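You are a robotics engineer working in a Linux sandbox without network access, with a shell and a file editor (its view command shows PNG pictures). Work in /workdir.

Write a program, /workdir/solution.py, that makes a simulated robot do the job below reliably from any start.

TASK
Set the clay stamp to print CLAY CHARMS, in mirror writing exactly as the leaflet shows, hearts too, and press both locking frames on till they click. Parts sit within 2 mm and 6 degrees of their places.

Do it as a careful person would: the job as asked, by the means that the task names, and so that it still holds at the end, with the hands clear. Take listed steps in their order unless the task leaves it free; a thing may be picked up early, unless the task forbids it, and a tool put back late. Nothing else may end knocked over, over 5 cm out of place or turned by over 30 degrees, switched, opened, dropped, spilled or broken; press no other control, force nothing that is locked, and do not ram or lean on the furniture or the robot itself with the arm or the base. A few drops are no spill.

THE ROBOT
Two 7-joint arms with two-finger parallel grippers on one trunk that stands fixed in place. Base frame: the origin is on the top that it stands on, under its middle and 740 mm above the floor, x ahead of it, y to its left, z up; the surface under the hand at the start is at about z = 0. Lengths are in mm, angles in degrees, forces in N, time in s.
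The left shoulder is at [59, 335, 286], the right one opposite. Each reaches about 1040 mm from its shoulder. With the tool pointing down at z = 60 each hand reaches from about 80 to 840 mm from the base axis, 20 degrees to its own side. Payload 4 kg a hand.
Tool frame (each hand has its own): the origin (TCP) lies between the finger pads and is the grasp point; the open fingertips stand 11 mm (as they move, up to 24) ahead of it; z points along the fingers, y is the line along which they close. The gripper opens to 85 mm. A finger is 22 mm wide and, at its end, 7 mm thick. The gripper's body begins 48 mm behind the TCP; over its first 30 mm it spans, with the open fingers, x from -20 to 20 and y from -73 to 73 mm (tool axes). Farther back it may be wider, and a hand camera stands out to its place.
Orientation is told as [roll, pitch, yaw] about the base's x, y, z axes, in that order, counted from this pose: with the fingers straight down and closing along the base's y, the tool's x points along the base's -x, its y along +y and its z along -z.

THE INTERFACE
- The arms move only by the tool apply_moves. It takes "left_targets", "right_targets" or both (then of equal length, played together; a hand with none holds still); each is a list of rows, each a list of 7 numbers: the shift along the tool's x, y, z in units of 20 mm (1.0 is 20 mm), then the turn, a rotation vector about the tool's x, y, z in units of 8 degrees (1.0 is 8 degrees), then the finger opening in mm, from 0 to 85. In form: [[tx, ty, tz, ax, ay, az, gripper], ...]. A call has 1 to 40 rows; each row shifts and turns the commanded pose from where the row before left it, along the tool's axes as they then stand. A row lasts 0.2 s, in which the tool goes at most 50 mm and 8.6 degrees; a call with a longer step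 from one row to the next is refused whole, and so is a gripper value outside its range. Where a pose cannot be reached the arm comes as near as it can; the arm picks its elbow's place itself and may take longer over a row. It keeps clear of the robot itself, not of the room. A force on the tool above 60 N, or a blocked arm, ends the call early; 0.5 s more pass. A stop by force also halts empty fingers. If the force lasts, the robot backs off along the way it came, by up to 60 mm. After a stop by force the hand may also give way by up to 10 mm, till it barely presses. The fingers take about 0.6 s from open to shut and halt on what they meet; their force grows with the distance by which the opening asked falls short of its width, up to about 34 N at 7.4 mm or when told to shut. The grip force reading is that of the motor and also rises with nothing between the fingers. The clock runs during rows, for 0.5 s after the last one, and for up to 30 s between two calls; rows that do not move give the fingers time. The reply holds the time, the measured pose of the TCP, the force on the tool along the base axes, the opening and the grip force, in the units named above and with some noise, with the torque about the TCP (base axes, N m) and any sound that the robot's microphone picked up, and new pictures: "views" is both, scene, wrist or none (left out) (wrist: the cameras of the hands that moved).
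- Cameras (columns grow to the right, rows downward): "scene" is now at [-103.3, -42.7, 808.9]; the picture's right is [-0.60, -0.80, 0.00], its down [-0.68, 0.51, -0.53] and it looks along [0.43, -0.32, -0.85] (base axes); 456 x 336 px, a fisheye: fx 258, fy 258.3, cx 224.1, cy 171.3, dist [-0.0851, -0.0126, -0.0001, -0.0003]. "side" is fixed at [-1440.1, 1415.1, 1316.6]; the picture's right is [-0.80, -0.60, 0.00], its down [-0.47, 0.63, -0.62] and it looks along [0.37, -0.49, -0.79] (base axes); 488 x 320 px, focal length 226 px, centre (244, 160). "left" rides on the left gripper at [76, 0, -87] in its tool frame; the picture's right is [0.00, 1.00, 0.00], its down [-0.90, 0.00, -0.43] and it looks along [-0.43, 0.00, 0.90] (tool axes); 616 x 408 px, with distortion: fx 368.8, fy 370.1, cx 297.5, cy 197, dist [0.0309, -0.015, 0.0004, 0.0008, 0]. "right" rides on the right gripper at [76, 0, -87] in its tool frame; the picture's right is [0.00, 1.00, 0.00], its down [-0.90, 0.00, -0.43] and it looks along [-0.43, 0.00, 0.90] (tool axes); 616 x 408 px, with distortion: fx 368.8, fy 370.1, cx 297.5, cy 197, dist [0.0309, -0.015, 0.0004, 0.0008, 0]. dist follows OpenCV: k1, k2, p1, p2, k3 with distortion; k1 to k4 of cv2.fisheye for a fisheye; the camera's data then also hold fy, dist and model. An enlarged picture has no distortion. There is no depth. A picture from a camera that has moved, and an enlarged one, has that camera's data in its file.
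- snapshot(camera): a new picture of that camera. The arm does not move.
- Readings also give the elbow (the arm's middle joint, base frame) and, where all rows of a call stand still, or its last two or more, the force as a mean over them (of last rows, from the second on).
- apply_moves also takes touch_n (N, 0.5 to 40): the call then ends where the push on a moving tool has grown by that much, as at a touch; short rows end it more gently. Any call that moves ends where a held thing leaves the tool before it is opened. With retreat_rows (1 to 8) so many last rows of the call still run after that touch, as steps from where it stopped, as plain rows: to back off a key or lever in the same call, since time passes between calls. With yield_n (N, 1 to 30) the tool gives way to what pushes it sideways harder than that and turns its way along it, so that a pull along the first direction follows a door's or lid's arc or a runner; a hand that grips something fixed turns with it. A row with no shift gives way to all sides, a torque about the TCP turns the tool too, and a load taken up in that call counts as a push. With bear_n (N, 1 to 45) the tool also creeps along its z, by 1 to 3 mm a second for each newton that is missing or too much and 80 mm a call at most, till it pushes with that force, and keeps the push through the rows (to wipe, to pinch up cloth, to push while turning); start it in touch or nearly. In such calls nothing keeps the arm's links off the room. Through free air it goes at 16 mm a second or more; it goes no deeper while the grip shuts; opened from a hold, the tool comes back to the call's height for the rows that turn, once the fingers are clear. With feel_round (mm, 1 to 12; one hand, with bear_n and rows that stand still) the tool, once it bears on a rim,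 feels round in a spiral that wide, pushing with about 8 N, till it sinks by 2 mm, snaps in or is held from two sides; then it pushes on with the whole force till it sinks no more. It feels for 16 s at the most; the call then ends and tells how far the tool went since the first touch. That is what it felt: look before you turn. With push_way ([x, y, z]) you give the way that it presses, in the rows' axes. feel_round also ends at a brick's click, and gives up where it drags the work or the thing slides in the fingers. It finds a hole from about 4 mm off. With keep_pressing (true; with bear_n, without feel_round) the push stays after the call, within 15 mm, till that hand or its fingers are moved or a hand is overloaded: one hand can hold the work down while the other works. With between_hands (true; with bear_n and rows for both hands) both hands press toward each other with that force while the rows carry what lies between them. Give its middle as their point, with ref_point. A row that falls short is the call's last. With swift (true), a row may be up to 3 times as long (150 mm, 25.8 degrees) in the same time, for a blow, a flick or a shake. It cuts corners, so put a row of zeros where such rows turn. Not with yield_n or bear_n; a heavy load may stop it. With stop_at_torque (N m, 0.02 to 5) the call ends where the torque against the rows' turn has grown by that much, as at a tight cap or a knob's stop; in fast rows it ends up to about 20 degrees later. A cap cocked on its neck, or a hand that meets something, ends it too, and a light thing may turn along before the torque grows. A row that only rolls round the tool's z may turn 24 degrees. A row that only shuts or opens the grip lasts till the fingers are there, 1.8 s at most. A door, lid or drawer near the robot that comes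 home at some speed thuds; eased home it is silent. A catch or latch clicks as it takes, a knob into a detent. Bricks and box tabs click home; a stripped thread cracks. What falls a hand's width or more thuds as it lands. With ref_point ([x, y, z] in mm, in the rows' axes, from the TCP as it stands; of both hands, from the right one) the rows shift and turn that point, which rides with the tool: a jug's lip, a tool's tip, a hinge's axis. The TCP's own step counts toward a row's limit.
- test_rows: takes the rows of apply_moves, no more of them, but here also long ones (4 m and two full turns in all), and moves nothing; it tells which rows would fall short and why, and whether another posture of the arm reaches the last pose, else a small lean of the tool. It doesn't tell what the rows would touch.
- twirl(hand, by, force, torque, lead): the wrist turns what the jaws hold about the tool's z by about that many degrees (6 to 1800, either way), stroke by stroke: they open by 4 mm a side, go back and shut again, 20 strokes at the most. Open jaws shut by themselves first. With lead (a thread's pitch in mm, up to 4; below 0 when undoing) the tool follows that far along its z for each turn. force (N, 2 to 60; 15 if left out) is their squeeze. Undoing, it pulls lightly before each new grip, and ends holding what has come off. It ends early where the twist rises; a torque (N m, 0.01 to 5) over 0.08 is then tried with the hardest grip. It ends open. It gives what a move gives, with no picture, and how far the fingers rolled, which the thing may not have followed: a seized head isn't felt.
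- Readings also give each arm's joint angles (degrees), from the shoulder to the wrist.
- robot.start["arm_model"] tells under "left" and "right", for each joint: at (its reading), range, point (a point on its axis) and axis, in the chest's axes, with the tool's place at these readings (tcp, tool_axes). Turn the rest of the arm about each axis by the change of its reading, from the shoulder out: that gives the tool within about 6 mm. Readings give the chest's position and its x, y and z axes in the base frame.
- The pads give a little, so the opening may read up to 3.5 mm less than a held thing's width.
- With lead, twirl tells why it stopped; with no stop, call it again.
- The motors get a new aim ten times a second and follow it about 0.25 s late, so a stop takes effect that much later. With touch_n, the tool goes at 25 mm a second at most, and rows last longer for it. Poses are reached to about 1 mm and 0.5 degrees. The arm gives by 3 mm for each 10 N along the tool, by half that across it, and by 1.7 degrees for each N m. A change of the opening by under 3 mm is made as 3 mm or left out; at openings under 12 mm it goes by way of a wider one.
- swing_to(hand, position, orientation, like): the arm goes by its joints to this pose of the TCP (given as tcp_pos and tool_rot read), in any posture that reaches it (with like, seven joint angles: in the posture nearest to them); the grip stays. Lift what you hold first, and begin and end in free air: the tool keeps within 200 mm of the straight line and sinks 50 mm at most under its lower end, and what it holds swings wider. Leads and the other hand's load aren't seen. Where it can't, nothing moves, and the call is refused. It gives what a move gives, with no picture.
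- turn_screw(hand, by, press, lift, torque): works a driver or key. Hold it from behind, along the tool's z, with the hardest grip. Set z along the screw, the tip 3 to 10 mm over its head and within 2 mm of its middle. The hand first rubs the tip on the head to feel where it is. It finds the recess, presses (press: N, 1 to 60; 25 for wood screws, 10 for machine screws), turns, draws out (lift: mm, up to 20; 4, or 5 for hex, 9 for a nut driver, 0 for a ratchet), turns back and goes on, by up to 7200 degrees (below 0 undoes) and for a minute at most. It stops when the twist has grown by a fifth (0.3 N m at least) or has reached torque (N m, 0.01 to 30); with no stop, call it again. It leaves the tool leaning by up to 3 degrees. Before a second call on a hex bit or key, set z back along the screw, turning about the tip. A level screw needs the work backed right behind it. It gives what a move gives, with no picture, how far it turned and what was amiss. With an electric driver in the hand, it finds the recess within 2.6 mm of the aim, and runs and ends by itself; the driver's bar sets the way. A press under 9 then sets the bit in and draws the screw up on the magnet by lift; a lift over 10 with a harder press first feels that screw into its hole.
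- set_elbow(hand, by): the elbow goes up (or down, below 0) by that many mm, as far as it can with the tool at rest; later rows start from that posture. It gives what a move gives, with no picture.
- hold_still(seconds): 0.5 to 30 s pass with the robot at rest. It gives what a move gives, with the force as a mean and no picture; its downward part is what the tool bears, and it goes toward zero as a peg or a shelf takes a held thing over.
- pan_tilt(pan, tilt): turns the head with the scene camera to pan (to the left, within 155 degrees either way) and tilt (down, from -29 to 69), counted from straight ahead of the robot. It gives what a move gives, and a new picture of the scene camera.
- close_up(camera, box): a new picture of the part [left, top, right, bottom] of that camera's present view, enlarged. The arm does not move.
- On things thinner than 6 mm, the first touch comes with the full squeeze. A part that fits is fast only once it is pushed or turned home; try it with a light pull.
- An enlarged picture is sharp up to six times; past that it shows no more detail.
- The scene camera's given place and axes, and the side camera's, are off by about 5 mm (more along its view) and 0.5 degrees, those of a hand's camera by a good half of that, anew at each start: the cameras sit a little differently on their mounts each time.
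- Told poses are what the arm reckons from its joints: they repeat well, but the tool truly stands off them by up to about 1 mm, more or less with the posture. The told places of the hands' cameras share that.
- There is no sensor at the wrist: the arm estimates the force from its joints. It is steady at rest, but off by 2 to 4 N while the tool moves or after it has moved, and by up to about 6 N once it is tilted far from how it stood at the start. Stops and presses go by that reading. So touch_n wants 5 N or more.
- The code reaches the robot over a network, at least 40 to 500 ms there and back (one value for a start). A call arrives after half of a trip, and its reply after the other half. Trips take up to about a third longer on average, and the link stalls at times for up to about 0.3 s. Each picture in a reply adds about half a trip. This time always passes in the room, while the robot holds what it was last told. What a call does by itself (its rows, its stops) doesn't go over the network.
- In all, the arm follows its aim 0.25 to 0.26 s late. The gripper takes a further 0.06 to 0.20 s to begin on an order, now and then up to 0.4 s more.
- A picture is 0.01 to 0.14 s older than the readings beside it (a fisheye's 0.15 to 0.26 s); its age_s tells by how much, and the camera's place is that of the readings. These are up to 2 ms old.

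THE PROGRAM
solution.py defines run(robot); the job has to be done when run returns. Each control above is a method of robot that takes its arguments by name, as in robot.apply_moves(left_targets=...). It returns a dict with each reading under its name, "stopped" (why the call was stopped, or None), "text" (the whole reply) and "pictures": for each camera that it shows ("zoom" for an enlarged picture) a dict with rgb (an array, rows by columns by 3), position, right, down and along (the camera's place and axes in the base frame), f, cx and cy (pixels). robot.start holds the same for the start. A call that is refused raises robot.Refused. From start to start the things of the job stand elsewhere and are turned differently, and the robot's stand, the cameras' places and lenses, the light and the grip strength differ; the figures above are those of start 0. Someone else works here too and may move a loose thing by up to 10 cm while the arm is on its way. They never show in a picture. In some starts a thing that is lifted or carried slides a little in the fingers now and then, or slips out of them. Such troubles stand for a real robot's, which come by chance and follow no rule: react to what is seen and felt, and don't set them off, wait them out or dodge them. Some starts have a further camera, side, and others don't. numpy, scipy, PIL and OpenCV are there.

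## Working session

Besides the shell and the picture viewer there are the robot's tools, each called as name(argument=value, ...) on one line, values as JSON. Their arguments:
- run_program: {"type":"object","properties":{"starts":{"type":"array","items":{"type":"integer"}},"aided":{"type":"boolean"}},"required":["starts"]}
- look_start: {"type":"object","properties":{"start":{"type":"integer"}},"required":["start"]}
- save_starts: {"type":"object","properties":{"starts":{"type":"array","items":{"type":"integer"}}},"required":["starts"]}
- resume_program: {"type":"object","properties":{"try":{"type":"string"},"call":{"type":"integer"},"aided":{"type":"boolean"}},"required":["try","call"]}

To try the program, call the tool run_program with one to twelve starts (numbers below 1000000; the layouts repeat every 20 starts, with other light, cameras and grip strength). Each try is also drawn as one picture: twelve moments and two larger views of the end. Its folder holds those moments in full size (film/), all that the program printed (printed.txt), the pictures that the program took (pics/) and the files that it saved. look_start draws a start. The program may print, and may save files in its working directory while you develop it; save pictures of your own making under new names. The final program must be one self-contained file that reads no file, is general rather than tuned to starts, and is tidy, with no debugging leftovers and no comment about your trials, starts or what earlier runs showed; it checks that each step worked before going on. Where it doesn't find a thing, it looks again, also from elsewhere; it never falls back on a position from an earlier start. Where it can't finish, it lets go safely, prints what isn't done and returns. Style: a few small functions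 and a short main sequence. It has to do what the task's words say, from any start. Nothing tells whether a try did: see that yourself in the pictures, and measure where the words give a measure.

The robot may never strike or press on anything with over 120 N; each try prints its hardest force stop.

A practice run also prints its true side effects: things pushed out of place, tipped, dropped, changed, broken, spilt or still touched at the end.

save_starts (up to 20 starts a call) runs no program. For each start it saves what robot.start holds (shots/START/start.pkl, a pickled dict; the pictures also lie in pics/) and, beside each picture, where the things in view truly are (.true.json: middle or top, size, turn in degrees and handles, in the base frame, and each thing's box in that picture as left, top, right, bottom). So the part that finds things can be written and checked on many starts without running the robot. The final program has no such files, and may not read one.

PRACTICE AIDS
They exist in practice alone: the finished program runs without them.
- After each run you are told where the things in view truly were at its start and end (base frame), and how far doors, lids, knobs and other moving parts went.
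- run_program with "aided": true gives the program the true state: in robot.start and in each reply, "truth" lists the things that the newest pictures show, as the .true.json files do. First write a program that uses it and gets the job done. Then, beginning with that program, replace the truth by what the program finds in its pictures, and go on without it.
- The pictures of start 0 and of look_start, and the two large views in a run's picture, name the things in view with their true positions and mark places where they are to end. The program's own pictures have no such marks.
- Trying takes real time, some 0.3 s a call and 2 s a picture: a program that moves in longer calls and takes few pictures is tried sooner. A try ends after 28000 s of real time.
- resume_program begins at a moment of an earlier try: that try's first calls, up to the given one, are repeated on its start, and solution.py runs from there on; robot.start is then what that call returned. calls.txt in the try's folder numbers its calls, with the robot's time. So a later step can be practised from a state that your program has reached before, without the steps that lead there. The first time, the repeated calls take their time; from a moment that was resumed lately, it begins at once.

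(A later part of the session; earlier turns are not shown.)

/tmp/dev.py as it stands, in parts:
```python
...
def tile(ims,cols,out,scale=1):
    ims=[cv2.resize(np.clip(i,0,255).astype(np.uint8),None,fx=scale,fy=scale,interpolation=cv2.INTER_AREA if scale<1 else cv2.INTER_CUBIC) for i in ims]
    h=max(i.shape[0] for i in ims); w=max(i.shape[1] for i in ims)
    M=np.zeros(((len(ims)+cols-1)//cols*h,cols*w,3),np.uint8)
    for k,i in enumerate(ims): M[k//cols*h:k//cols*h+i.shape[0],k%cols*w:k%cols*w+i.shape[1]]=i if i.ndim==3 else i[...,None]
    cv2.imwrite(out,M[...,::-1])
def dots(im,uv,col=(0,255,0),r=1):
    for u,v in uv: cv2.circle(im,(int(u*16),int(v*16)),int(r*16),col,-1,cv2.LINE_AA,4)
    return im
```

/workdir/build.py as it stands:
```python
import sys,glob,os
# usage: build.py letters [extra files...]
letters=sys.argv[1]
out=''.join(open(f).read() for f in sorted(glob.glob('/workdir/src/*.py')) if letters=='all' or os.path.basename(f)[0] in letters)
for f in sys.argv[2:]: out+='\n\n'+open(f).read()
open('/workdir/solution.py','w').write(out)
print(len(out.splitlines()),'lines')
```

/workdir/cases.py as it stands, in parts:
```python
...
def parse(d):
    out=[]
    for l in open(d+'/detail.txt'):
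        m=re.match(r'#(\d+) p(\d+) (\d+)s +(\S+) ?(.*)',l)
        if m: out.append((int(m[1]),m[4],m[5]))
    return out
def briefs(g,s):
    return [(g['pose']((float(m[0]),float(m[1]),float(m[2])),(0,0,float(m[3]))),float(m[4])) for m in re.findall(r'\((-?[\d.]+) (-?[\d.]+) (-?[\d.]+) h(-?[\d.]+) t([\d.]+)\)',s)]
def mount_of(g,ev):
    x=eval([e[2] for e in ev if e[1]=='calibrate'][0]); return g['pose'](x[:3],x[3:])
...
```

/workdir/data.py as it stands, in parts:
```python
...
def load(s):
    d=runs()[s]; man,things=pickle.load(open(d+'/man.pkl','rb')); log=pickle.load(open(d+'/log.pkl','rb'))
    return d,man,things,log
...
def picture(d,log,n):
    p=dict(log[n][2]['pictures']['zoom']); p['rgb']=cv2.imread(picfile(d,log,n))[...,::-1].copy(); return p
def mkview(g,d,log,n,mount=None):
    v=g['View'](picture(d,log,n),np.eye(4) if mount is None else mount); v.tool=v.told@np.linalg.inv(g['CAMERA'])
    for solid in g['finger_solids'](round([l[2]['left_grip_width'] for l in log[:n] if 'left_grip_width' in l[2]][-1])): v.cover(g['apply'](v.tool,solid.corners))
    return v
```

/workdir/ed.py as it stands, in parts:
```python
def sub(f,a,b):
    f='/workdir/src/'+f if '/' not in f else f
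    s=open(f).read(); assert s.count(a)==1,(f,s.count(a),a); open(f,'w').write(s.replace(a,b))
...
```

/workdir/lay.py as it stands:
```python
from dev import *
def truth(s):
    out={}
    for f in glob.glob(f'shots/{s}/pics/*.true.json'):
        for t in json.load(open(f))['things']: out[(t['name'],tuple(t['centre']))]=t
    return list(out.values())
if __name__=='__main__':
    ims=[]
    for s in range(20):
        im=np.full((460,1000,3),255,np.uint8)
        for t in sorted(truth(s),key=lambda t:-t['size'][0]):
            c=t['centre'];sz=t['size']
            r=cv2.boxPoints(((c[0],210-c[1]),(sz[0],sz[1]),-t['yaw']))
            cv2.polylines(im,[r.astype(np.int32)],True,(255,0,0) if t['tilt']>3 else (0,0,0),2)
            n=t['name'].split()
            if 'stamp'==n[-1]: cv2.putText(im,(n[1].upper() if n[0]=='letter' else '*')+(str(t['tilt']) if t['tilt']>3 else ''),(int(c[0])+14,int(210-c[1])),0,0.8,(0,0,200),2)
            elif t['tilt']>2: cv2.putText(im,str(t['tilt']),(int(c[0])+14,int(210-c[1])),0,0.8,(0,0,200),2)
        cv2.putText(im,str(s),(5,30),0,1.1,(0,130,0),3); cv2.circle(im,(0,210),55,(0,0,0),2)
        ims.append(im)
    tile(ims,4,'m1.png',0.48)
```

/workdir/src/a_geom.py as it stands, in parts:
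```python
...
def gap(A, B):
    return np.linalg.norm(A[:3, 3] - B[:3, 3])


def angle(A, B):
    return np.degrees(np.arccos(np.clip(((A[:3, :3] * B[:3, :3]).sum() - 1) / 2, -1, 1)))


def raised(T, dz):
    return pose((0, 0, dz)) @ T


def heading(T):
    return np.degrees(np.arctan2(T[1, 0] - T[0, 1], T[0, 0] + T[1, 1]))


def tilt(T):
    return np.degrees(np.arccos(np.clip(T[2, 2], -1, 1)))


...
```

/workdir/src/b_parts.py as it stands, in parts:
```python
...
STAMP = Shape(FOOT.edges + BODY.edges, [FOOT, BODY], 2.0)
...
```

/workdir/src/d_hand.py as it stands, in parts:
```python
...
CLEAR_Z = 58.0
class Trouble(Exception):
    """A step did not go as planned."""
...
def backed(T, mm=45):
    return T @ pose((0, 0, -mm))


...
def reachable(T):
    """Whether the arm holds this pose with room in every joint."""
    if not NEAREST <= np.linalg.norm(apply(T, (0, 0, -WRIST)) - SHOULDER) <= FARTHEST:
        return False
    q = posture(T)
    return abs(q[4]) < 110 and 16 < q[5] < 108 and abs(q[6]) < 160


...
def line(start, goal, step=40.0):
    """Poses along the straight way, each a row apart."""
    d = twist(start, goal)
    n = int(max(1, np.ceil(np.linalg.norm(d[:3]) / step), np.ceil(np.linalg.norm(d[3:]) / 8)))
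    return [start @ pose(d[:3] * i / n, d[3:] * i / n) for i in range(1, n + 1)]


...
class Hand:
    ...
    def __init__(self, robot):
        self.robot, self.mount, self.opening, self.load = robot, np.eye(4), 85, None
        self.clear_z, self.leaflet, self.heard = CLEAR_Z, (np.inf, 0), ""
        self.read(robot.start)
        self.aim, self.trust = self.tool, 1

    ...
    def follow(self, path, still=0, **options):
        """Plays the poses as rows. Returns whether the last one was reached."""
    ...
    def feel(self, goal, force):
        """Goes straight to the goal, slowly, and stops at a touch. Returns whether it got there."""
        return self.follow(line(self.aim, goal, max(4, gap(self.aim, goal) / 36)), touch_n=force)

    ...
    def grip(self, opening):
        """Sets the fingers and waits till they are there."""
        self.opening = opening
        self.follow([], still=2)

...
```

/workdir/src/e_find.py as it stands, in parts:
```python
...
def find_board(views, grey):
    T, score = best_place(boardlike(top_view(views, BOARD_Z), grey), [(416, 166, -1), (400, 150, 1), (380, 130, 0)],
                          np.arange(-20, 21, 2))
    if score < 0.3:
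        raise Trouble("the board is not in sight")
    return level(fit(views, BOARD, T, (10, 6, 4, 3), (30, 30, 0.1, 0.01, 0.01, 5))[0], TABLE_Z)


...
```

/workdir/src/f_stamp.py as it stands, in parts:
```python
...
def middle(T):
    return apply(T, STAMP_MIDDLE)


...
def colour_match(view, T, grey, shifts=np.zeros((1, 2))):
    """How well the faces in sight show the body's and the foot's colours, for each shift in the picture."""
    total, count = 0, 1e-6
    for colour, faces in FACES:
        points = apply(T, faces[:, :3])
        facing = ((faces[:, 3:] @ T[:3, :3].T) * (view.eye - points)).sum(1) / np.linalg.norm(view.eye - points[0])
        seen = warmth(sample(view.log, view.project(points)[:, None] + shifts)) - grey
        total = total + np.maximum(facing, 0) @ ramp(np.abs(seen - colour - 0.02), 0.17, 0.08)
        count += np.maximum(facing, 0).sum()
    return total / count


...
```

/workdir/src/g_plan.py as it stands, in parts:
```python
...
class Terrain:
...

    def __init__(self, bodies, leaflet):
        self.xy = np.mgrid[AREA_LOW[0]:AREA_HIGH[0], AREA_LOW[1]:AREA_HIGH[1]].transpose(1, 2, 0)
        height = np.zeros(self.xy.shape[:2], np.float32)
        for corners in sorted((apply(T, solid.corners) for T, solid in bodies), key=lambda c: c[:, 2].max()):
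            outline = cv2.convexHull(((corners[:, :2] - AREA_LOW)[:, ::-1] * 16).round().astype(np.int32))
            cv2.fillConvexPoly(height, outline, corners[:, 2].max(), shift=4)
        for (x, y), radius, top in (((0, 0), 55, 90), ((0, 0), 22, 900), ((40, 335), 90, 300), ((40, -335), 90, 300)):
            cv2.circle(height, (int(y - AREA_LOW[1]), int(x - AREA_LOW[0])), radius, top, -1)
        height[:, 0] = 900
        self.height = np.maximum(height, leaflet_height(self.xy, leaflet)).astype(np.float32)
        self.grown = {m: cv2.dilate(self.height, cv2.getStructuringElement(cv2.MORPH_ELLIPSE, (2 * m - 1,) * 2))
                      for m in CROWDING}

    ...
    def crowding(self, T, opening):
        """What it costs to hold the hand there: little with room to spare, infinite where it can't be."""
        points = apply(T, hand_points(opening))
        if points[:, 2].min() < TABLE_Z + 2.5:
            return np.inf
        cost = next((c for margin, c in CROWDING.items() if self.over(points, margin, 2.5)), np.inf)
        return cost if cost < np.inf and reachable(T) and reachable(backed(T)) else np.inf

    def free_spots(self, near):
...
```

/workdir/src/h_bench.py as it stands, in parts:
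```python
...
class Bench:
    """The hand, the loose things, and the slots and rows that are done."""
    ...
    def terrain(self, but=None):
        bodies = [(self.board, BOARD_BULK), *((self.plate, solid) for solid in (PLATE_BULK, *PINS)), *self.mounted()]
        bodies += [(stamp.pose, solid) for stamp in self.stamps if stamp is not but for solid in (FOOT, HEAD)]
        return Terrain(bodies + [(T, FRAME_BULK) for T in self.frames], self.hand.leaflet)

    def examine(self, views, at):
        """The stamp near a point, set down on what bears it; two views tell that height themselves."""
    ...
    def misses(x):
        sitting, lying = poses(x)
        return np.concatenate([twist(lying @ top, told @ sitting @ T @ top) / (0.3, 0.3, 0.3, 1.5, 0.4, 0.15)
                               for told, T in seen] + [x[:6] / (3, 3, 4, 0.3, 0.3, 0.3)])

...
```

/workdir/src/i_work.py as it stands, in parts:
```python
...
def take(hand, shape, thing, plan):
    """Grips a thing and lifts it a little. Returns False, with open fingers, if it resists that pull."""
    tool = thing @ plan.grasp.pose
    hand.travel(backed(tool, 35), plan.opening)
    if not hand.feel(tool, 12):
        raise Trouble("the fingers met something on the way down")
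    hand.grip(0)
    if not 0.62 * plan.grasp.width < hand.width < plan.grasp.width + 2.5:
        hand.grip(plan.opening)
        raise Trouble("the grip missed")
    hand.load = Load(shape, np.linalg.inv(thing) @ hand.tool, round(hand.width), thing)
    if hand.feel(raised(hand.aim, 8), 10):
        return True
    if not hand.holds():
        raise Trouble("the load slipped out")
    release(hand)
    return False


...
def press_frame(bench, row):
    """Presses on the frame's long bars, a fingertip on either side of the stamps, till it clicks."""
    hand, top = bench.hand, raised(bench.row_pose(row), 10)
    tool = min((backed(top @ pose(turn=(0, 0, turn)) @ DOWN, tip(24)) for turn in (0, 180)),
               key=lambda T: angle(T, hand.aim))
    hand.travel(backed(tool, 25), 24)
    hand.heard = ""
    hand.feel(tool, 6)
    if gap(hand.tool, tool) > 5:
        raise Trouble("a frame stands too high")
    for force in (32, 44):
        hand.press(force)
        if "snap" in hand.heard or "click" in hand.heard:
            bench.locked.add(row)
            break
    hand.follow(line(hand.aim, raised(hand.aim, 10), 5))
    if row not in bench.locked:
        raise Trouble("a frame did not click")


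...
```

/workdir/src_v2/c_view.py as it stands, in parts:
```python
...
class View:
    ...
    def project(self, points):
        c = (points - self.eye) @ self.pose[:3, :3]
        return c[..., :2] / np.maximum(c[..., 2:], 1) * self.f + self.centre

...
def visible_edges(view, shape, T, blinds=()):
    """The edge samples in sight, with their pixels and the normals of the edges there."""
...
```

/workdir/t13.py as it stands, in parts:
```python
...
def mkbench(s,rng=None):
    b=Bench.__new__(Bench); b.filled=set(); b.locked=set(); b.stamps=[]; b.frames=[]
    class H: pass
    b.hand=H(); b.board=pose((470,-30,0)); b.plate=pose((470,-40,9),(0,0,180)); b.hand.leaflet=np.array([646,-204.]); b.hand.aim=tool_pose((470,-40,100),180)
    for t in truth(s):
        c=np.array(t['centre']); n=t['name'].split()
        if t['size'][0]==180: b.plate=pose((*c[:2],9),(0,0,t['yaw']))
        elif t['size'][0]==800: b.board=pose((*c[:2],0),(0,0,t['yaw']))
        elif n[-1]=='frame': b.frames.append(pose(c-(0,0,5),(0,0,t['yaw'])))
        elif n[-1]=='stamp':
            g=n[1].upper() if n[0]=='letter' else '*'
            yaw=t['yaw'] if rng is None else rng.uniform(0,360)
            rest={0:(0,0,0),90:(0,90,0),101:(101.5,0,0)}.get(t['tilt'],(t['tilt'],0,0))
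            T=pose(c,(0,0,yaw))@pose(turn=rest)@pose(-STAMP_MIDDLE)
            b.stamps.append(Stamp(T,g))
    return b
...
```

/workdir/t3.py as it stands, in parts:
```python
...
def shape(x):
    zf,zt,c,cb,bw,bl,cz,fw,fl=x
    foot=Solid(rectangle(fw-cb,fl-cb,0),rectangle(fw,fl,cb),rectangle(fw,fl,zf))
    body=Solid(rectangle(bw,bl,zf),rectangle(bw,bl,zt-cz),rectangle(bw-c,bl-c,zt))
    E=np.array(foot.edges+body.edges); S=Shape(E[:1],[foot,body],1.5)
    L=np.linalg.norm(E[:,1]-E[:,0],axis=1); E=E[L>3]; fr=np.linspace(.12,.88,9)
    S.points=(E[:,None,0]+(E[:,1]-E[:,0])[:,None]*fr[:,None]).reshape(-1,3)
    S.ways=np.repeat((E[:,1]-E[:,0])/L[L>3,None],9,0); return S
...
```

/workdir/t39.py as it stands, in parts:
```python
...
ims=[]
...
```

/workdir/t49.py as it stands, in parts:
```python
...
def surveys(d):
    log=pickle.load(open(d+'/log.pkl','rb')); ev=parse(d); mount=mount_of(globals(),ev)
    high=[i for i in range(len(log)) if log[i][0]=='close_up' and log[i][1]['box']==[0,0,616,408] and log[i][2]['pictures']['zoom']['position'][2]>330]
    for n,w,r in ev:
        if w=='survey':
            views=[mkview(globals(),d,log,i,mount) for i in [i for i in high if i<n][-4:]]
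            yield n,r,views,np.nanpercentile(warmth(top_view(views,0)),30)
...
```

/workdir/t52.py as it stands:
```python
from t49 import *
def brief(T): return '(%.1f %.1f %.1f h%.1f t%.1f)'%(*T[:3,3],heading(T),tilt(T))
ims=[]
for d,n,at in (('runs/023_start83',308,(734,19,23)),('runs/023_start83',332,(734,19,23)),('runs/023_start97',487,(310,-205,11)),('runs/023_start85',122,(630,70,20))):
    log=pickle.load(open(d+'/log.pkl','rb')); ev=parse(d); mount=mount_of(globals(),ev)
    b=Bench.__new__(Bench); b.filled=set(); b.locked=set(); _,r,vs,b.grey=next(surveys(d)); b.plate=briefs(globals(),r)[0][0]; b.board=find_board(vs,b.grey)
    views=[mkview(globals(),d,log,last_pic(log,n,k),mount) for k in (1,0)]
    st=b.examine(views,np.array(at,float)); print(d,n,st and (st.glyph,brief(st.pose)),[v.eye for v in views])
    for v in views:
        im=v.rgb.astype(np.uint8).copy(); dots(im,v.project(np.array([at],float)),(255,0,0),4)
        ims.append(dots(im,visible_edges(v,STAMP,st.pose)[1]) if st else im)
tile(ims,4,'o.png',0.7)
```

```bash
cd /workdir && python - <<'E'
from ed import *
sub('f_stamp.py','''    """How well the faces in sight show the body's and the foot's colours, for each shift in the picture."""
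    total, count = 0, 1e-6
''','''    """How well the faces in sight show the body's and the foot's colours, for each shift in the picture.

    The score stays near a middling value where hardly any of these faces is in sight.
    """
    total, count = 2.1, 3.0
''')
sub('g_plan.py','''    def __init__(self, bodies, leaflet):
        self.xy =''','''    def __init__(self, bodies, leaflet, misses):
        self.misses = misses
        self.xy =''')
sub('g_plan.py','''        return cost if cost < np.inf and reachable(T) and reachable(backed(T)) else np.inf
''','''        if cost == np.inf or not reachable(T) or not reachable(backed(T)):
            return np.inf
        return cost + 1.4 * sum(gap(T, miss) < 15 and angle(T, miss) < 25 for miss in self.misses)
''')
sub('g_plan.py','''        """What it costs to hold the hand there: little with room to spare, infinite where it can't be."""''','''        """What it costs to hold the hand there: more where it is tight or has missed, infinite where it can't be."""''')
sub('h_bench.py','self.hand.leaflet)\n\n    def examine','self.hand.leaflet, self.hand.misses)\n\n    def examine')
sub('d_hand.py','''self.clear_z, self.leaflet, self.heard = CLEAR_Z, (np.inf, 0), ""''','''self.clear_z, self.leaflet, self.heard, self.misses = CLEAR_Z, (np.inf, 0), "", []''')
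sub('i_work.py','''    if not hand.feel(tool, 12):
        raise Trouble("the fingers met something on the way down")
    hand.grip(0)
    if not 0.62 * plan.grasp.width < hand.width < plan.grasp.width + 2.5:
        hand.grip(plan.opening)
        raise Trouble("the grip missed")
''','''    arrived = hand.feel(tool, 12)
    if arrived:
        hand.grip(0)
    if not 0.62 * plan.grasp.width < hand.width < plan.grasp.width + 2.5:
        hand.misses.append(tool)
        hand.grip(plan.opening)
        raise Trouble("the grip missed" if arrived else "the fingers met something on the way down")
''')
sub('i_work.py','''    hand.follow(line(hand.aim, raised(hand.aim, 10), 5))
''','''    hand.follow(line(hand.aim, raised(hand.aim, 10), 5))
    hand.grip(36)
''')
sub('/workdir/t13.py','b.hand=H();','b.hand=H(); b.hand.misses=[];')
E
export OMP_NUM_THREADS=1; python t52.py 2>&1 | tail -4;  (python t39.py > o1.txt 2>&1 &  python t24.py 12 runs/021_start55 runs/023_start83 > o2.txt 2>&1; wait); cat o1.txt; tail -15 o2.txt
```

```text
runs/023_start83 308 ('*', '(734.4 18.2 9.0 h166.9 t0.0)') [array([734.45,  15.5 , 194.01]), array([776.05,   6.  , 186.21])]
runs/023_start83 332 ('*', '(734.4 18.1 9.0 h167.2 t0.0)') [array([734.24,  14.83, 193.8 ]), array([776.04,   5.93, 186.2 ])]
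runs/023_start97 487 None [array([786.88, 312.92, 132.7 ]), array([757.58, 324.62, 125.  ])]
runs/023_start85 122 None [array([542.21, 180.76, 110.3 ]), array([540.11, 197.16,  85.9 ])]
Traceback (most recent call last):
  File "/workdir/t39.py", line 18, in <module>
    sp=[p for p in stamp_spots(views,b.grey,taken) if covered(p[:2],b.plate,110,70)]
                   ~~~~~~~~~~~^^^^^^^^^^^^^^^^^^^^
TypeError: stamp_spots() missing 1 required positional argument: 'taken'
start55 240 2 (None, '(461.4 139.9 14.3 h150.5 t101.5)') q0.93 => None
runs/021_start55 same 42
start83 41 1 ('H', '(893.5 38.6 9.0 h87.4 t0.0)') q0.88 => ('H', '(896.8 40.1 -0.0 h87.4 t0.0)')
start83 276 1 (None, '(958.1 392.8 21.7 h37.6 t111.4)') q0.55 => None
start83 308 2 ('*', '(733.9 16.8 -2.0 h167.0 t5.3)') q0.86 => ('*', '(734.4 18.2 9.0 h166.9 t0.0)')
start83 332 2 ('*', '(734.9 16.5 1.3 h167.3 t5.3)') q0.87 => ('*', '(734.4 18.1 9.0 h167.2 t0.0)')
start83 360 2 ('*', '(736.3 17.3 9.0 h167.1 t0.0)') q0.87 => ('*', '(734.4 17.7 9.0 h167.1 t0.0)')
start83 546 2 (None, '(381.6 44.5 23.7 h-30.1 t102.5)') q0.87 => None
start83 632 1 (None, '(956.4 392.5 21.7 h37.6 t111.2)') q0.56 => None
runs/023_start83 same 82
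```

```bash
cd /workdir && sed -i 's/stamp_spots(views,b.grey,taken)/stamp_spots(views,b.grey,b.board,taken)/' t39.py && cat > t54.py <<'E'
from t49 import *
def brief(T): return '(%.1f %.1f %.1f h%.1f t%.1f)'%(*middle(T),heading(T),tilt(T))
d='runs/023_start92'; log=pickle.load(open(d+'/log.pkl','rb')); ev=parse(d); mount=mount_of(globals(),ev)
b=Bench.__new__(Bench); b.filled=set(); b.locked=set(); _,r,vs,b.grey=next(surveys(d)); b.plate=briefs(globals(),r)[0][0]; b.board=find_board(vs,b.grey)
true=np.array([346,-19,23.]); ims=[]
for i in range(250,len(log)):
    if log[i][0]=='close_up' and log[i][1]['box']!=[0,0,616,408] and len(ims)<8:
        v=mkview(globals(),d,log,i,mount); uv=v.project(true); h,w=v.rgb.shape[:2]
        if 50<uv[0]<w-50 and 40<uv[1]<h-40:
            st=b.examine([v],true+(3,2,0)); print(i,v.eye,st and brief(st.pose))
            im=v.rgb.astype(np.uint8).copy(); ims.append(dots(im,visible_edges(v,STAMP,st.pose)[1]) if st else im)
tile(ims,4,'o.png',0.7)
E
export OMP_NUM_THREADS=1; (python t54.py > o2.txt 2>&1 ;  cp o.png m2.png) & (sed 's/o.png/m3.png/' t39.py > /tmp/t39.py; PYTHONPATH=. python /tmp/t39.py > o1.txt 2>&1); wait; cat o1.txt o2.txt
```

```text
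Traceback (most recent call last):
  File "/tmp/t39.py", line 1, in <module>
    from cases import *
  File "/workdir/cases.py", line 1, in <module>
    from data import *
  File "/workdir/data.py", line 1, in <module>
    from dev import *
  File "/tmp/dev.py", line 5, in <module>
    import cv2,numpy as np
ModuleNotFoundError: No module named 'cv2'
[(0, 232), (30, 1), (45, 1), (90, 4), (101, 5)]
275 [410.79 -88.93 144.82] (345.1 -18.0 22.9 h-61.9 t170.2)
300 [413.92 -88.26 142.72] None
369 [419.62 -96.06 134.89] (345.1 -17.9 22.9 h-61.0 t170.2)
401 [413.6  -88.33 143.34] None
422 [413.4  -88.14 142.63] None
445 [420.72 -95.76 134.88] (345.4 -18.3 22.9 h-60.4 t170.2)
473 [413.11 -88.13 143.34] (345.6 -18.7 22.9 h-60.1 t170.2)
494 [413.62 -89.25 142.23] None
```

```bash
cd /workdir && export OMP_NUM_THREADS=1; python t39.py 2>&1 | cut -c1-160; sed -n '140,145p' runs/023_start87/calls.txt | cut -c1-120;  sed -n '247,251p' runs/023_start92/calls.txt | cut -c1-120; sed -n '625,629p' runs/022_start75/calls.txt | cut -c1-120; python build.py all exp/rec.py && python -c "import solution"
```

```text
42 214 spots [[478.0, -14.0]]
    211 [483.44 -11.17  41.  ] ['1 None q0.39'] (488.1 -14.8 46.5 h-148.0 t67.4) (488.1 -14.8 46.6 h-147.9 t67.3)
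42 298 spots [[482.0, -20.0], [458.0, -76.0], [436.0, -68.0]]
    287 [473.7   -4.47  41.  ] ['1 None q0.43'] (483.1 -10.8 46.4 h-147.6 t67.3) (483.2 -10.8 46.4 h-148.1 t67.5)
42 329 spots [[480.0, -10.0], [458.0, -66.0], [436.0, -66.0]]
    324 [483.91 -13.89  41.  ] ['1 None q0.43'] (488.1 -16.8 46.2 h-148.0 t67.5) (488.1 -16.8 46.2 h-148.0 t67.5)
68 170 spots [[452.0, -52.0]]
    162 [442.72 -38.72  41.  ] ['1 None q0.37'] (446.9 -47.7 46.5 h-70.7 t69.8) (446.9 -47.7 46.5 h-70.7 t69.8)
68 200 spots [[446.0, -46.0]]
    194 [451.37 -49.7   41.  ] ['1 None q0.39'] (451.4 -52.7 46.5 h-70.7 t69.8) (451.4 -52.7 46.5 h-70.7 t69.8)
68 239 spots [[446.0, -50.0]]
    225 [451.55 -48.43  41.  ] ['1 None q0.55'] (451.4 -51.2 46.5 h-70.8 t70.0) (451.4 -51.2 46.5 h-70.8 t70.0)
73 317 spots [[564.0, -56.0]]
    315 [561.32 -61.12  41.  ] ['1 None q0.47'] (557.3 -57.5 42.4 h93.1 t100.7) (557.3 -57.5 42.4 h93.1 t100.7)
73 375 spots [[564.0, -60.0], [480.0, -8.0]]
    368 [563.15 -59.18  41.  ] ['1 None q0.53'] (557.1 -57.2 42.6 h93.1 t100.7) (557.1 -57.2 42.6 h93.1 t100.7)
73 412 spots [[564.0, -70.0], [482.0, -10.0], [560.0, -52.0]]
    404 [563.75 -54.92  41.  ] ['1 None q0.38'] (557.2 -56.8 42.5 h92.9 t100.7) (557.2 -56.8 42.5 h92.9 t100.7)
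140 395.9 s apply_moves
141 396.2 s close_up
142 398.8 s apply_moves
143 400.4 s apply_moves
144 402.7 s apply_moves
145 405.0 s apply_moves
247 561.4 s set_elbow
248 563.1 s apply_moves
249 564.5 s apply_moves
250 567.4 s apply_moves
251 570.2 s apply_moves
625 1403.0 s apply_moves
626 1405.9 s apply_moves
627 1407.7 s apply_moves
628 1411.0 s apply_moves
629 1411.5 s close_up
1502 lines
```

```bash
cd /workdir && echo "MOST_STEPS=7" > exp/stop.py && python build.py all exp/rec.py exp/stop.py && python -c "import solution"
```

```text
1505 lines
```

resume_program(try="023_start87", call=143)

```text
start 87: the program ran to its end; ended at 796 s after 143 calls; force stops 0; side effects: none; picture: runs/025_start87/film.png
truly, at the start (base frame, mm): steel stamp plate middle [470.0, -40.0, 22.0], turned -180.0 degrees; heart stamp middle [611.0, -45.0, 23.0], turned -32.0 degrees; letter c stamp middle [358.0, 135.0, 18.0], turned -166.0 degrees; letter l stamp middle [351.0, -44.0, 23.0], turned -165.0 degrees; letter a stamp middle [691.0, 36.0, 23.0], turned -164.0 degrees; letter y stamp middle [626.0, -171.0, 23.0], turned -57.0 degrees; heart stamp middle [141.0, -85.0, 23.0], turned -113.0 degrees; letter c stamp middle [192.0, -38.0, 23.0], turned -65.0 degrees; letter h stamp middle [790.0, 31.0, 23.0], turned 60.0 degrees; letter a stamp middle [652.0, -66.0, 23.0], turned 18.0 degrees; letter r stamp middle [261.0, 42.0, 23.0], turned 157.0 degrees; letter m stamp middle [690.0, -12.0, 23.0], turned -132.0 degrees; letter s stamp middle [241.0, -43.0, 23.0], turned -39.0 degrees; locking frame middle [470.0, -145.0, 14.0], turned -180.0 degrees; locking frame middle [470.0, 70.0, 14.0], turned -180.0 degrees; letter t stamp middle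 [250.0, -100.0, 23.0], turned -6.0 degrees
truly, at the end (base frame, mm): steel stamp plate middle [470.0, -40.0, 22.0], turned -180.0 degrees; heart stamp middle [529.0, -66.0, 31.0], turned -180.0 degrees; letter c stamp middle [461.0, 173.0, 14.0], turned 180.0 degrees; letter l stamp middle [351.0, -44.0, 23.0], turned -165.0 degrees; letter a stamp middle [329.0, -113.0, 23.0], turned 29.0 degrees; heart stamp middle [141.0, -85.0, 23.0], turned -113.0 degrees; letter c stamp middle [192.0, -38.0, 23.0], turned -65.0 degrees; letter h stamp middle [790.0, 31.0, 23.0], turned 60.0 degrees; letter a stamp middle [676.0, -26.0, 20.0], turned 63.0 degrees; letter r stamp middle [261.0, 42.0, 23.0], turned 157.0 degrees; letter m stamp middle [692.0, -11.0, 23.0], turned -128.0 degrees; letter s stamp middle [241.0, -43.0, 23.0], turned -39.0 degrees; locking frame middle [470.0, -145.0, 14.0], turned -180.0 degrees; locking frame middle [470.0, 70.0, 14.0], turned -180.0 degrees; letter t stamp middle [250.0, -100.0, 23.0], turned -6.0 degrees; stamp ware board middle [470.0, -30.0, 5.0], turned -180.0 degrees
Looking again: the load slipped out
Not done: the stamp A in row 1, pocket 3
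Not done: the stamp L in row 1, pocket 4
Not done: the stamp C in row 1, pocket 5
Not done: the stamp * in row 1, pocket 6
Not done: the stamp S in row 2, pocket 1
Not done: the stamp M in row 2, pocket 2
Not done: the stamp R in row 2, pocket 3
Not done: the stamp A in row 2, pocket 4
Not done: the stamp H in row 2, pocket 5
Not done: the stamp C in row 2, pocket 6
Not done: the frame of row 1
Not done: the frame of row 2
calls 144 pics 44 sim 796 real 648
```

resume_program(try="023_start92", call=249)

```text
start 92: the program ran to its end; ended at 845 s after 120 calls; force stops 0; side effects: none; picture: runs/026_start92/film.png
truly, at the start (base frame, mm): steel stamp plate middle [470.0, -40.0, 22.0], turned -180.0 degrees; heart stamp middle [677.0, -43.0, 23.0], turned -158.0 degrees; letter c stamp middle [193.0, -115.0, 23.0], turned 171.0 degrees; letter l stamp middle [135.0, 60.0, 23.0], turned 51.0 degrees; letter a stamp middle [618.0, -7.0, 23.0], turned 36.0 degrees; letter y stamp middle [831.0, -32.0, 23.0], turned 124.0 degrees; heart stamp middle [296.0, 104.0, 23.0], turned -79.0 degrees; letter c stamp middle [274.0, 59.0, 23.0], turned -40.0 degrees; letter h stamp middle [823.0, 103.0, 23.0], turned 169.0 degrees; letter a stamp middle [625.0, -53.0, 23.0], turned -159.0 degrees; letter r stamp middle [556.0, -213.0, 10.0], turned -162.0 degrees; letter m stamp middle [649.0, 55.0, 23.0], turned -155.0 degrees; letter s stamp middle [104.0, -19.0, 23.0], turned -12.0 degrees; locking frame middle [470.0, -145.0, 14.0], turned -180.0 degrees; locking frame middle [470.0, 70.0, 14.0], turned -180.0 degrees; stamp ware board middle [470.0, -30.0, 5.0], turned -180.0 degrees
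truly, at the end (base frame, mm): steel stamp plate middle [471.0, -40.0, 22.0], turned -180.0 degrees; letter c stamp middle [193.0, -115.0, 23.0], turned 171.0 degrees; letter l stamp middle [345.0, -18.0, 23.0], turned -133.0 degrees; letter a stamp middle [323.0, -83.0, 23.0], turned -150.0 degrees; letter y stamp middle [506.0, -66.0, 31.0], turned -180.0 degrees; letter c stamp middle [274.0, 59.0, 23.0], turned -40.0 degrees; letter h stamp middle [823.0, 103.0, 23.0], turned 169.0 degrees; letter a stamp middle [483.0, -67.0, 31.0], turned -180.0 degrees; letter r stamp middle [500.0, 179.0, 10.0], turned 60.0 degrees; letter m stamp middle [649.0, 55.0, 23.0], turned -155.0 degrees; letter s stamp middle [104.0, -19.0, 23.0], turned -12.0 degrees; locking frame middle [470.0, -145.0, 14.0], turned -180.0 degrees; locking frame middle [470.0, 70.0, 14.0], turned -180.0 degrees; stamp ware board middle [470.0, -30.0, 5.0], turned -180.0 degrees; letter e stamp middle [690.0, -100.0, 23.0], turned 171.0 degrees; letter t stamp middle [250.0, -100.0, 23.0], turned -6.0 degrees
Not done: the stamp L in row 1, pocket 4
Not done: the stamp C in row 1, pocket 5
Not done: the stamp * in row 1, pocket 6
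Not done: the stamp S in row 2, pocket 1
Not done: the stamp M in row 2, pocket 2
Not done: the stamp R in row 2, pocket 3
Not done: the stamp A in row 2, pocket 4
Not done: the stamp H in row 2, pocket 5
Not done: the stamp C in row 2, pocket 6
Not done: the frame of row 1
Not done: the frame of row 2
calls 121 pics 37 sim 844 real 512
```

```bash
cd /workdir && ls && wc -l src/*.py && ls runs | tail -20 && echo ---- && tail -60 runs/025_start87/detail.txt
```

```text
M0.npy
a.txt
b.txt
base.py
build.py
cases.py
data.py
dev.py
ed.py
exp
exp1.py
g1.pkl
g2.pkl
g3.pkl
g4.pkl
kin.py
lay.py
m1.png
m2.png
m3.png
mont.py
o.png
o.txt
o1.txt
o2.txt
pics
runs
shots
show.py
solution.py
src
src_v1
src_v2
start0
t1.py
t10.py
t11.py
t12.py
t13.py
t14.py
t15.py
t16.py
t17.py
t18.py
t19.py
t2.py
t20.py
t21.py
t22.py
t23.py
t24.py
t25.py
t26.py
t27.py
t3.pkl
t3.py
t30.py
t31.py
t32.py
t33.py
t34.py
t35.py
t36.py
t37.py
t38.py
t39.py
t4.py
t40.pkl
t40.py
t41.py
t42.pkl
t42.py
t43.py
t44.pkl
t44.py
t45.py
t46.py
t47.py
t48.py
t49.py
t5.py
t50.py
t51.pkl
t51.py
t52.py
t53.py
t54.py
t6.py
t7.py
t8.py
t9.py
  109 src/a_geom.py
   52 src/b_parts.py
  120 src/c_view.py
  227 src/d_hand.py
  149 src/e_find.py
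  133 src/f_stamp.py
  155 src/g_plan.py
  167 src/h_bench.py
  274 src/i_work.py
   48 src/z_main.py
 1434 total
021_start59
022_start42
022_start51
022_start56
022_start64
022_start66
022_start68
022_start73
022_start75
023_start81
023_start83
023_start85
023_start87
023_start90
023_start92
023_start94
023_start97
024_start14
025_start87
026_start92
----
#10 p4 417s fit_plate [-469.    40.5    8.9    0.1] q0.60
#18 p7 436s calibrate [0.2, 0.46, -2.96, 0.05, -0.03, -0.02]
#22 p8 453s examine 1 ('C', '(191.2 -38.1 9.0 h-65.2 t0.0)') q0.70
#23 p9 453s examine 1 ('T', '(249.3 -100.0 9.0 h-5.9 t0.0)') q0.82
#24 p10 453s examine 1 ('*', '(140.3 -85.1 9.0 h-112.9 t0.0)') q0.74
#25 p11 453s examine 1 ('S', '(240.2 -43.0 9.0 h-39.0 t0.0)') q0.67
#26 p12 453s examine 1 ('R', '(260.0 41.9 9.0 h157.0 t0.0)') q0.76
#28 p13 460s examine 1 ('L', '(350.5 -44.3 9.0 h-164.7 t0.0)') q0.89
#29 p14 460s examine 1 (None, '(358.8 127.4 5.5 h-166.4 t29.2)') q0.79
#31 p15 472s examine 1 (None, '(469.7 -57.0 51.5 h79.8 t120.9)') q0.94
#32 p16 472s examine 1 ('Y', '(507.4 -65.0 27.7 h-178.8 t4.3)') q0.72
#33 p17 472s examine 1 ('*', '(528.1 -64.7 27.0 h-179.7 t0.0)') q0.90
#34 p18 472s examine 1 None q0.43
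#36 p19 495s examine 1 (None, '(663.3 -22.0 23.8 h59.5 t100.1)') q0.83
#37 p20 495s examine 1 ('E', '(689.6 -100.2 9.0 h171.0 t0.0)') q0.84
#38 p21 495s examine 1 ('H', '(789.3 30.9 9.0 h-120.3 t0.0)') q0.85
#39 p22 495s examine 1 ('M', '(691.9 -11.1 9.0 h-128.0 t0.0)') q0.78
#39 p22 495s survey plate (469.6 -40.2 9.0 h-179.9 t0.0) stamps C(191,-38) T(249,-100) *(140,-85) S(240,-43) R(260,42) L(351,-44) None(359,127) None(470,-57) Y(507,-65) *(528,-65) None(663,-22) E(690,-100) H(789,31) M(692,-11) frames ['(469.0 69.3 9.0 h-0.0 t0.4)', '(469.3 -145.2 8.9 h-0.1 t0.3)'] leaflet [ 636. -208.]
#39 p22 495s plan_stamp (0, 0) * direct=True cost 0.6 open 31 lean 0 -> (528.4 -66.1 17.0 h-179.9 t0.0)
#44 p24 519s examine 2 ('*', '(527.9 -66.1 17.0 h-179.8 t0.0)') q0.85
#44 p24 519s plan_stamp (0, 1) Y direct=True cost 0.4 open 31 lean 4 -> (504.9 -66.1 17.0 h-179.9 t0.0)
#48 p26 525s examine 2 ('Y', '(504.5 -66.0 17.0 h-179.7 t0.0)') q0.82
#48 p26 525s plan_stamp (0, 2) None direct=False cost 2.3 open 40 lean 38 -> (335.4 -109.0 19.0 h30.0 t90.0)
#55 p28 543s examine 2 (None, '(468.4 -57.9 41.5 h79.8 t120.8)') q0.94
#55 p28 543s plan_stamp (0, 2) None direct=False cost 3.1 open 47 lean 18 -> (335.4 -109.0 19.0 h30.0 t90.0)
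#59 p28 564s take True width 32.4 force [-1.0, -0.5, -0.8]
#63 p28 574s lower True off [-0.4 -0.4 -0.8 -0.1 -0.1  0. ] force [1.8, 2.3, -1.5]
#66 p28 578s plan_stamp (0, 2) None direct=False cost 0.4 open 32 lean 19 -> (460.0 175.0 0.0 h180.0 t0.0)
#73 p30 592s examine 2 (None, '(358.8 129.2 4.4 h-166.5 t22.7)') q0.68
#73 p30 592s plan_stamp (0, 2) None direct=False cost 0.3 open 32 lean 3 -> (460.0 175.0 0.0 h180.0 t0.0)
#77 p30 611s take True width 20.0 force [0.0, 1.1, -1.6]
#81 p30 621s lower True off [-0.2 -0.3  0.5 -0.1  0.1  0.1] force [-0.5, 0.5, 2.4]
#84 p30 626s plan_stamp (0, 2) None direct=False cost 0.1 open 32 lean 0 -> (460.0 175.0 0.0 h180.0 t0.0)
#88 p32 630s examine 2 ('C', '(459.7 172.9 -0.0 h-179.8 t0.0)') q0.85
#88 p32 630s plan_stamp (0, 2) None direct=False cost 2.5 open 31 lean 20 -> (327.7 -113.4 11.3 h30.0 t15.0)
#92 p34 638s examine 2 (None, '(335.8 -109.5 19.2 h29.6 t90.5)') q0.95
#92 p34 638s plan_stamp (0, 2) None direct=False cost 2.4 open 31 lean 20 -> (327.7 -113.4 11.3 h30.0 t15.0)
#96 p34 657s take True width 18.9 force [-0.7, -0.8, -1.2]
#102 p34 669s    stopped: stopped in row 10 (left hand): the held thing left the tool; the commanded pose is now the [3.6, 1.6, -2.6]
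#102 p34 669s TROUBLE in lower the load slipped out
#116 p38 694s fit_plate [ 0.2 -0.   0.  -0.1] q0.83
#117 p39 694s examine 1 None q0.28
#118 p40 694s examine 1 None q0.42
#120 p41 722s examine 1 (None, '(342.8 -104.2 19.1 h-150.4 t90.1)') q0.83
#123 p42 736s examine 1 None q0.52
#123 p42 736s survey plate (469.4 -40.1 9.0 h-180.0 t0.0) stamps C(191,-38) T(249,-100) *(140,-85) S(240,-43) R(260,42) L(351,-44) None(663,-22) E(690,-100) H(789,31) M(692,-11) C(460,173) None(343,-104) frames ['(469.2 69.7 9.1 h0.1 t0.7)', '(469.5 -144.9 8.9 h0.0 t0.4)'] leaflet [ 636. -208.]
#123 p42 736s plan_stamp (0, 2) None direct=False cost 3.0 open 31 lean 20 -> (327.7 -113.4 11.3 h30.0 t15.0)
#128 p44 754s examine 2 (None, '(343.3 -104.3 19.2 h-150.2 t90.5)') q0.96
#128 p44 754s plan_stamp (0, 2) None direct=False cost 3.0 open 31 lean 20 -> (327.7 -113.4 11.3 h30.0 t15.0)
#132 p44 771s take True width 18.9 force [0.6, 1.1, -3.0]
#140 p44 792s lower True off [ 0.7 -0.2  0.5 -0.2 -0.1  0. ] force [3.1, 2.8, 1.0]
```

```bash
cd /workdir && tail -70 runs/026_start92/detail.txt; cat runs/026_start92/printed.txt | tail -20
```

```text
#12 p4 582s fit_plate [-473.8   36.9    8.9    0.1] q0.67
#21 p7 601s calibrate [2.67, 1.84, -3.7, -0.22, 0.06, -0.01]
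#26 p8 619s examine 1 ('C', '(193.5 -114.0 9.0 h170.6 t0.0)') q0.83
#27 p9 619s examine 1 ('T', '(250.5 -99.2 9.0 h-6.2 t0.0)') q0.85
#28 p10 619s examine 1 ('C', '(274.8 59.9 9.0 h-40.5 t0.0)') q0.82
#29 p11 619s examine 1 ('S', '(104.6 -17.9 9.0 h167.4 t0.0)') q0.78
#32 p12 624s examine 1 (None, '(301.2 8.2 19.1 h140.6 t88.5)') q0.86
#33 p13 624s examine 1 (None, '(346.0 -14.7 35.5 h102.7 t177.2)') q0.85
#36 p14 646s examine 1 (None, '(593.8 -87.0 22.9 h-122.8 t94.8)') q0.72
#37 p15 646s examine 1 (None, '(551.4 -199.4 10.0 h111.5 t90.0)') q0.87
#38 p16 646s examine 1 ('Y', '(506.2 -64.3 27.0 h179.8 t0.0)') q0.84
#39 p17 646s examine 1 ('*', '(529.6 -64.6 27.0 h-179.0 t0.0)') q0.90
#40 p18 646s examine 1 ('A', '(485.7 -64.6 27.0 h-179.6 t0.0)') q0.70
#43 p19 671s examine 1 ('H', '(823.9 103.2 9.0 h169.1 t0.0)') q0.88
#44 p20 671s examine 1 ('E', '(690.6 -99.8 9.0 h170.9 t0.0)') q0.88
#45 p21 671s examine 1 ('M', '(649.6 55.2 9.0 h-155.5 t0.0)') q0.83
#46 p22 671s examine 1 None q0.46
#47 p23 671s examine 1 None q0.44
#47 p23 671s survey plate (470.2 -40.5 9.0 h179.9 t0.0) stamps C(193,-114) T(251,-99) C(275,60) S(105,-18) None(301,8) None(346,-15) None(594,-87) None(551,-199) Y(506,-64) *(530,-65) A(486,-65) H(824,103) E(691,-100) M(650,55) frames ['(466.8 70.2 9.0 h-0.5 t1.9)', '(474.1 -144.8 8.8 h-0.3 t0.7)'] leaflet [ 612. -206.]
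#47 p23 671s plan_stamp (0, 0) A direct=False cost 0.1 open 31 lean 0 -> (325.0 -100.0 9.0 h180.0 t0.0)
#51 p25 700s examine 2 ('A', '(482.4 -66.9 17.0 h-179.8 t0.0)') q0.86
#51 p25 700s plan_stamp (0, 0) Y direct=False cost 0.1 open 31 lean 0 -> (325.0 -100.0 9.0 h180.0 t0.0)
#55 p27 705s examine 2 ('Y', '(505.9 -67.1 17.0 h-179.7 t0.0)') q0.76
#55 p27 705s plan_stamp (0, 0) * direct=True cost 0.2 open 31 lean 0 -> (528.9 -66.6 17.0 h179.9 t0.0)
#59 p29 709s examine 2 ('*', '(529.0 -66.8 17.0 h-179.0 t0.0)') q0.86
#59 p29 709s plan_stamp (0, 3) None direct=False cost 0.7 open 31 lean 2 -> (309.6 -86.0 19.0 h-150.0 t90.0)
#63 p31 715s examine 2 (None, '(300.2 7.3 19.2 h140.4 t90.3)') q0.91
#63 p31 715s plan_stamp (0, 3) None direct=False cost 0.7 open 31 lean 0 -> (309.6 -86.0 19.0 h-150.0 t90.0)
#67 p31 732s take True width 18.8 force [-0.9, -1.0, 1.4]
#72 p31 742s lower True off [-0.2  0.4 -0.1  0.  -0.1  0.2] force [-0.1, 0.6, 2.5]
#75 p31 746s plan_stamp (0, 3) None direct=False cost 2.6 open 31 lean 20 -> (322.7 -83.4 11.3 h30.0 t15.0)
#79 p33 750s examine 2 (None, '(310.1 -86.4 19.2 h-149.8 t90.4)') q0.95
#79 p33 750s plan_stamp (0, 3) None direct=False cost 2.6 open 31 lean 20 -> (322.7 -83.4 11.3 h30.0 t15.0)
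#83 p33 766s take True width 18.8 force [-0.8, -0.3, -1.0]
#90 p33 784s lower True off [-0.4  0.   0.8  0.2  0.2  0.1] force [0.3, 1.3, 3.0]
#93 p33 788s plan_stamp (0, 3) None direct=False cost 0.1 open 31 lean 0 -> (320.0 -80.0 9.0 h30.0 t0.0)
#98 p35 794s examine 2 ('A', '(322.2 -82.6 9.0 h-150.5 t0.0)') q0.91
#98 p35 794s plan_stamp (0, 3) None direct=False cost 1.1 open 31 lean 10 -> (506.0 190.4 10.0 h60.0 t90.0)
#108 p37 813s examine 2 (None, '(550.8 -199.9 10.1 h111.0 t90.1)') q0.90
#108 p37 813s plan_stamp (0, 3) None direct=False cost 1.0 open 31 lean 10 -> (506.0 190.4 10.0 h60.0 t90.0)
#112 p37 829s take True width 18.8 force [0.5, -0.6, -1.9]
#117 p37 841s lower True off [ 0.1  0.1 -0.7 -0.1 -0.2 -0.1] force [0.4, -2.9, 0.6]
Not done: the stamp L in row 1, pocket 4
Not done: the stamp C in row 1, pocket 5
Not done: the stamp * in row 1, pocket 6
Not done: the stamp S in row 2, pocket 1
Not done: the stamp M in row 2, pocket 2
Not done: the stamp R in row 2, pocket 3
Not done: the stamp A in row 2, pocket 4
Not done: the stamp H in row 2, pocket 5
Not done: the stamp C in row 2, pocket 6
Not done: the frame of row 1
Not done: the frame of row 2
calls 121 pics 37 sim 844 real 512
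```

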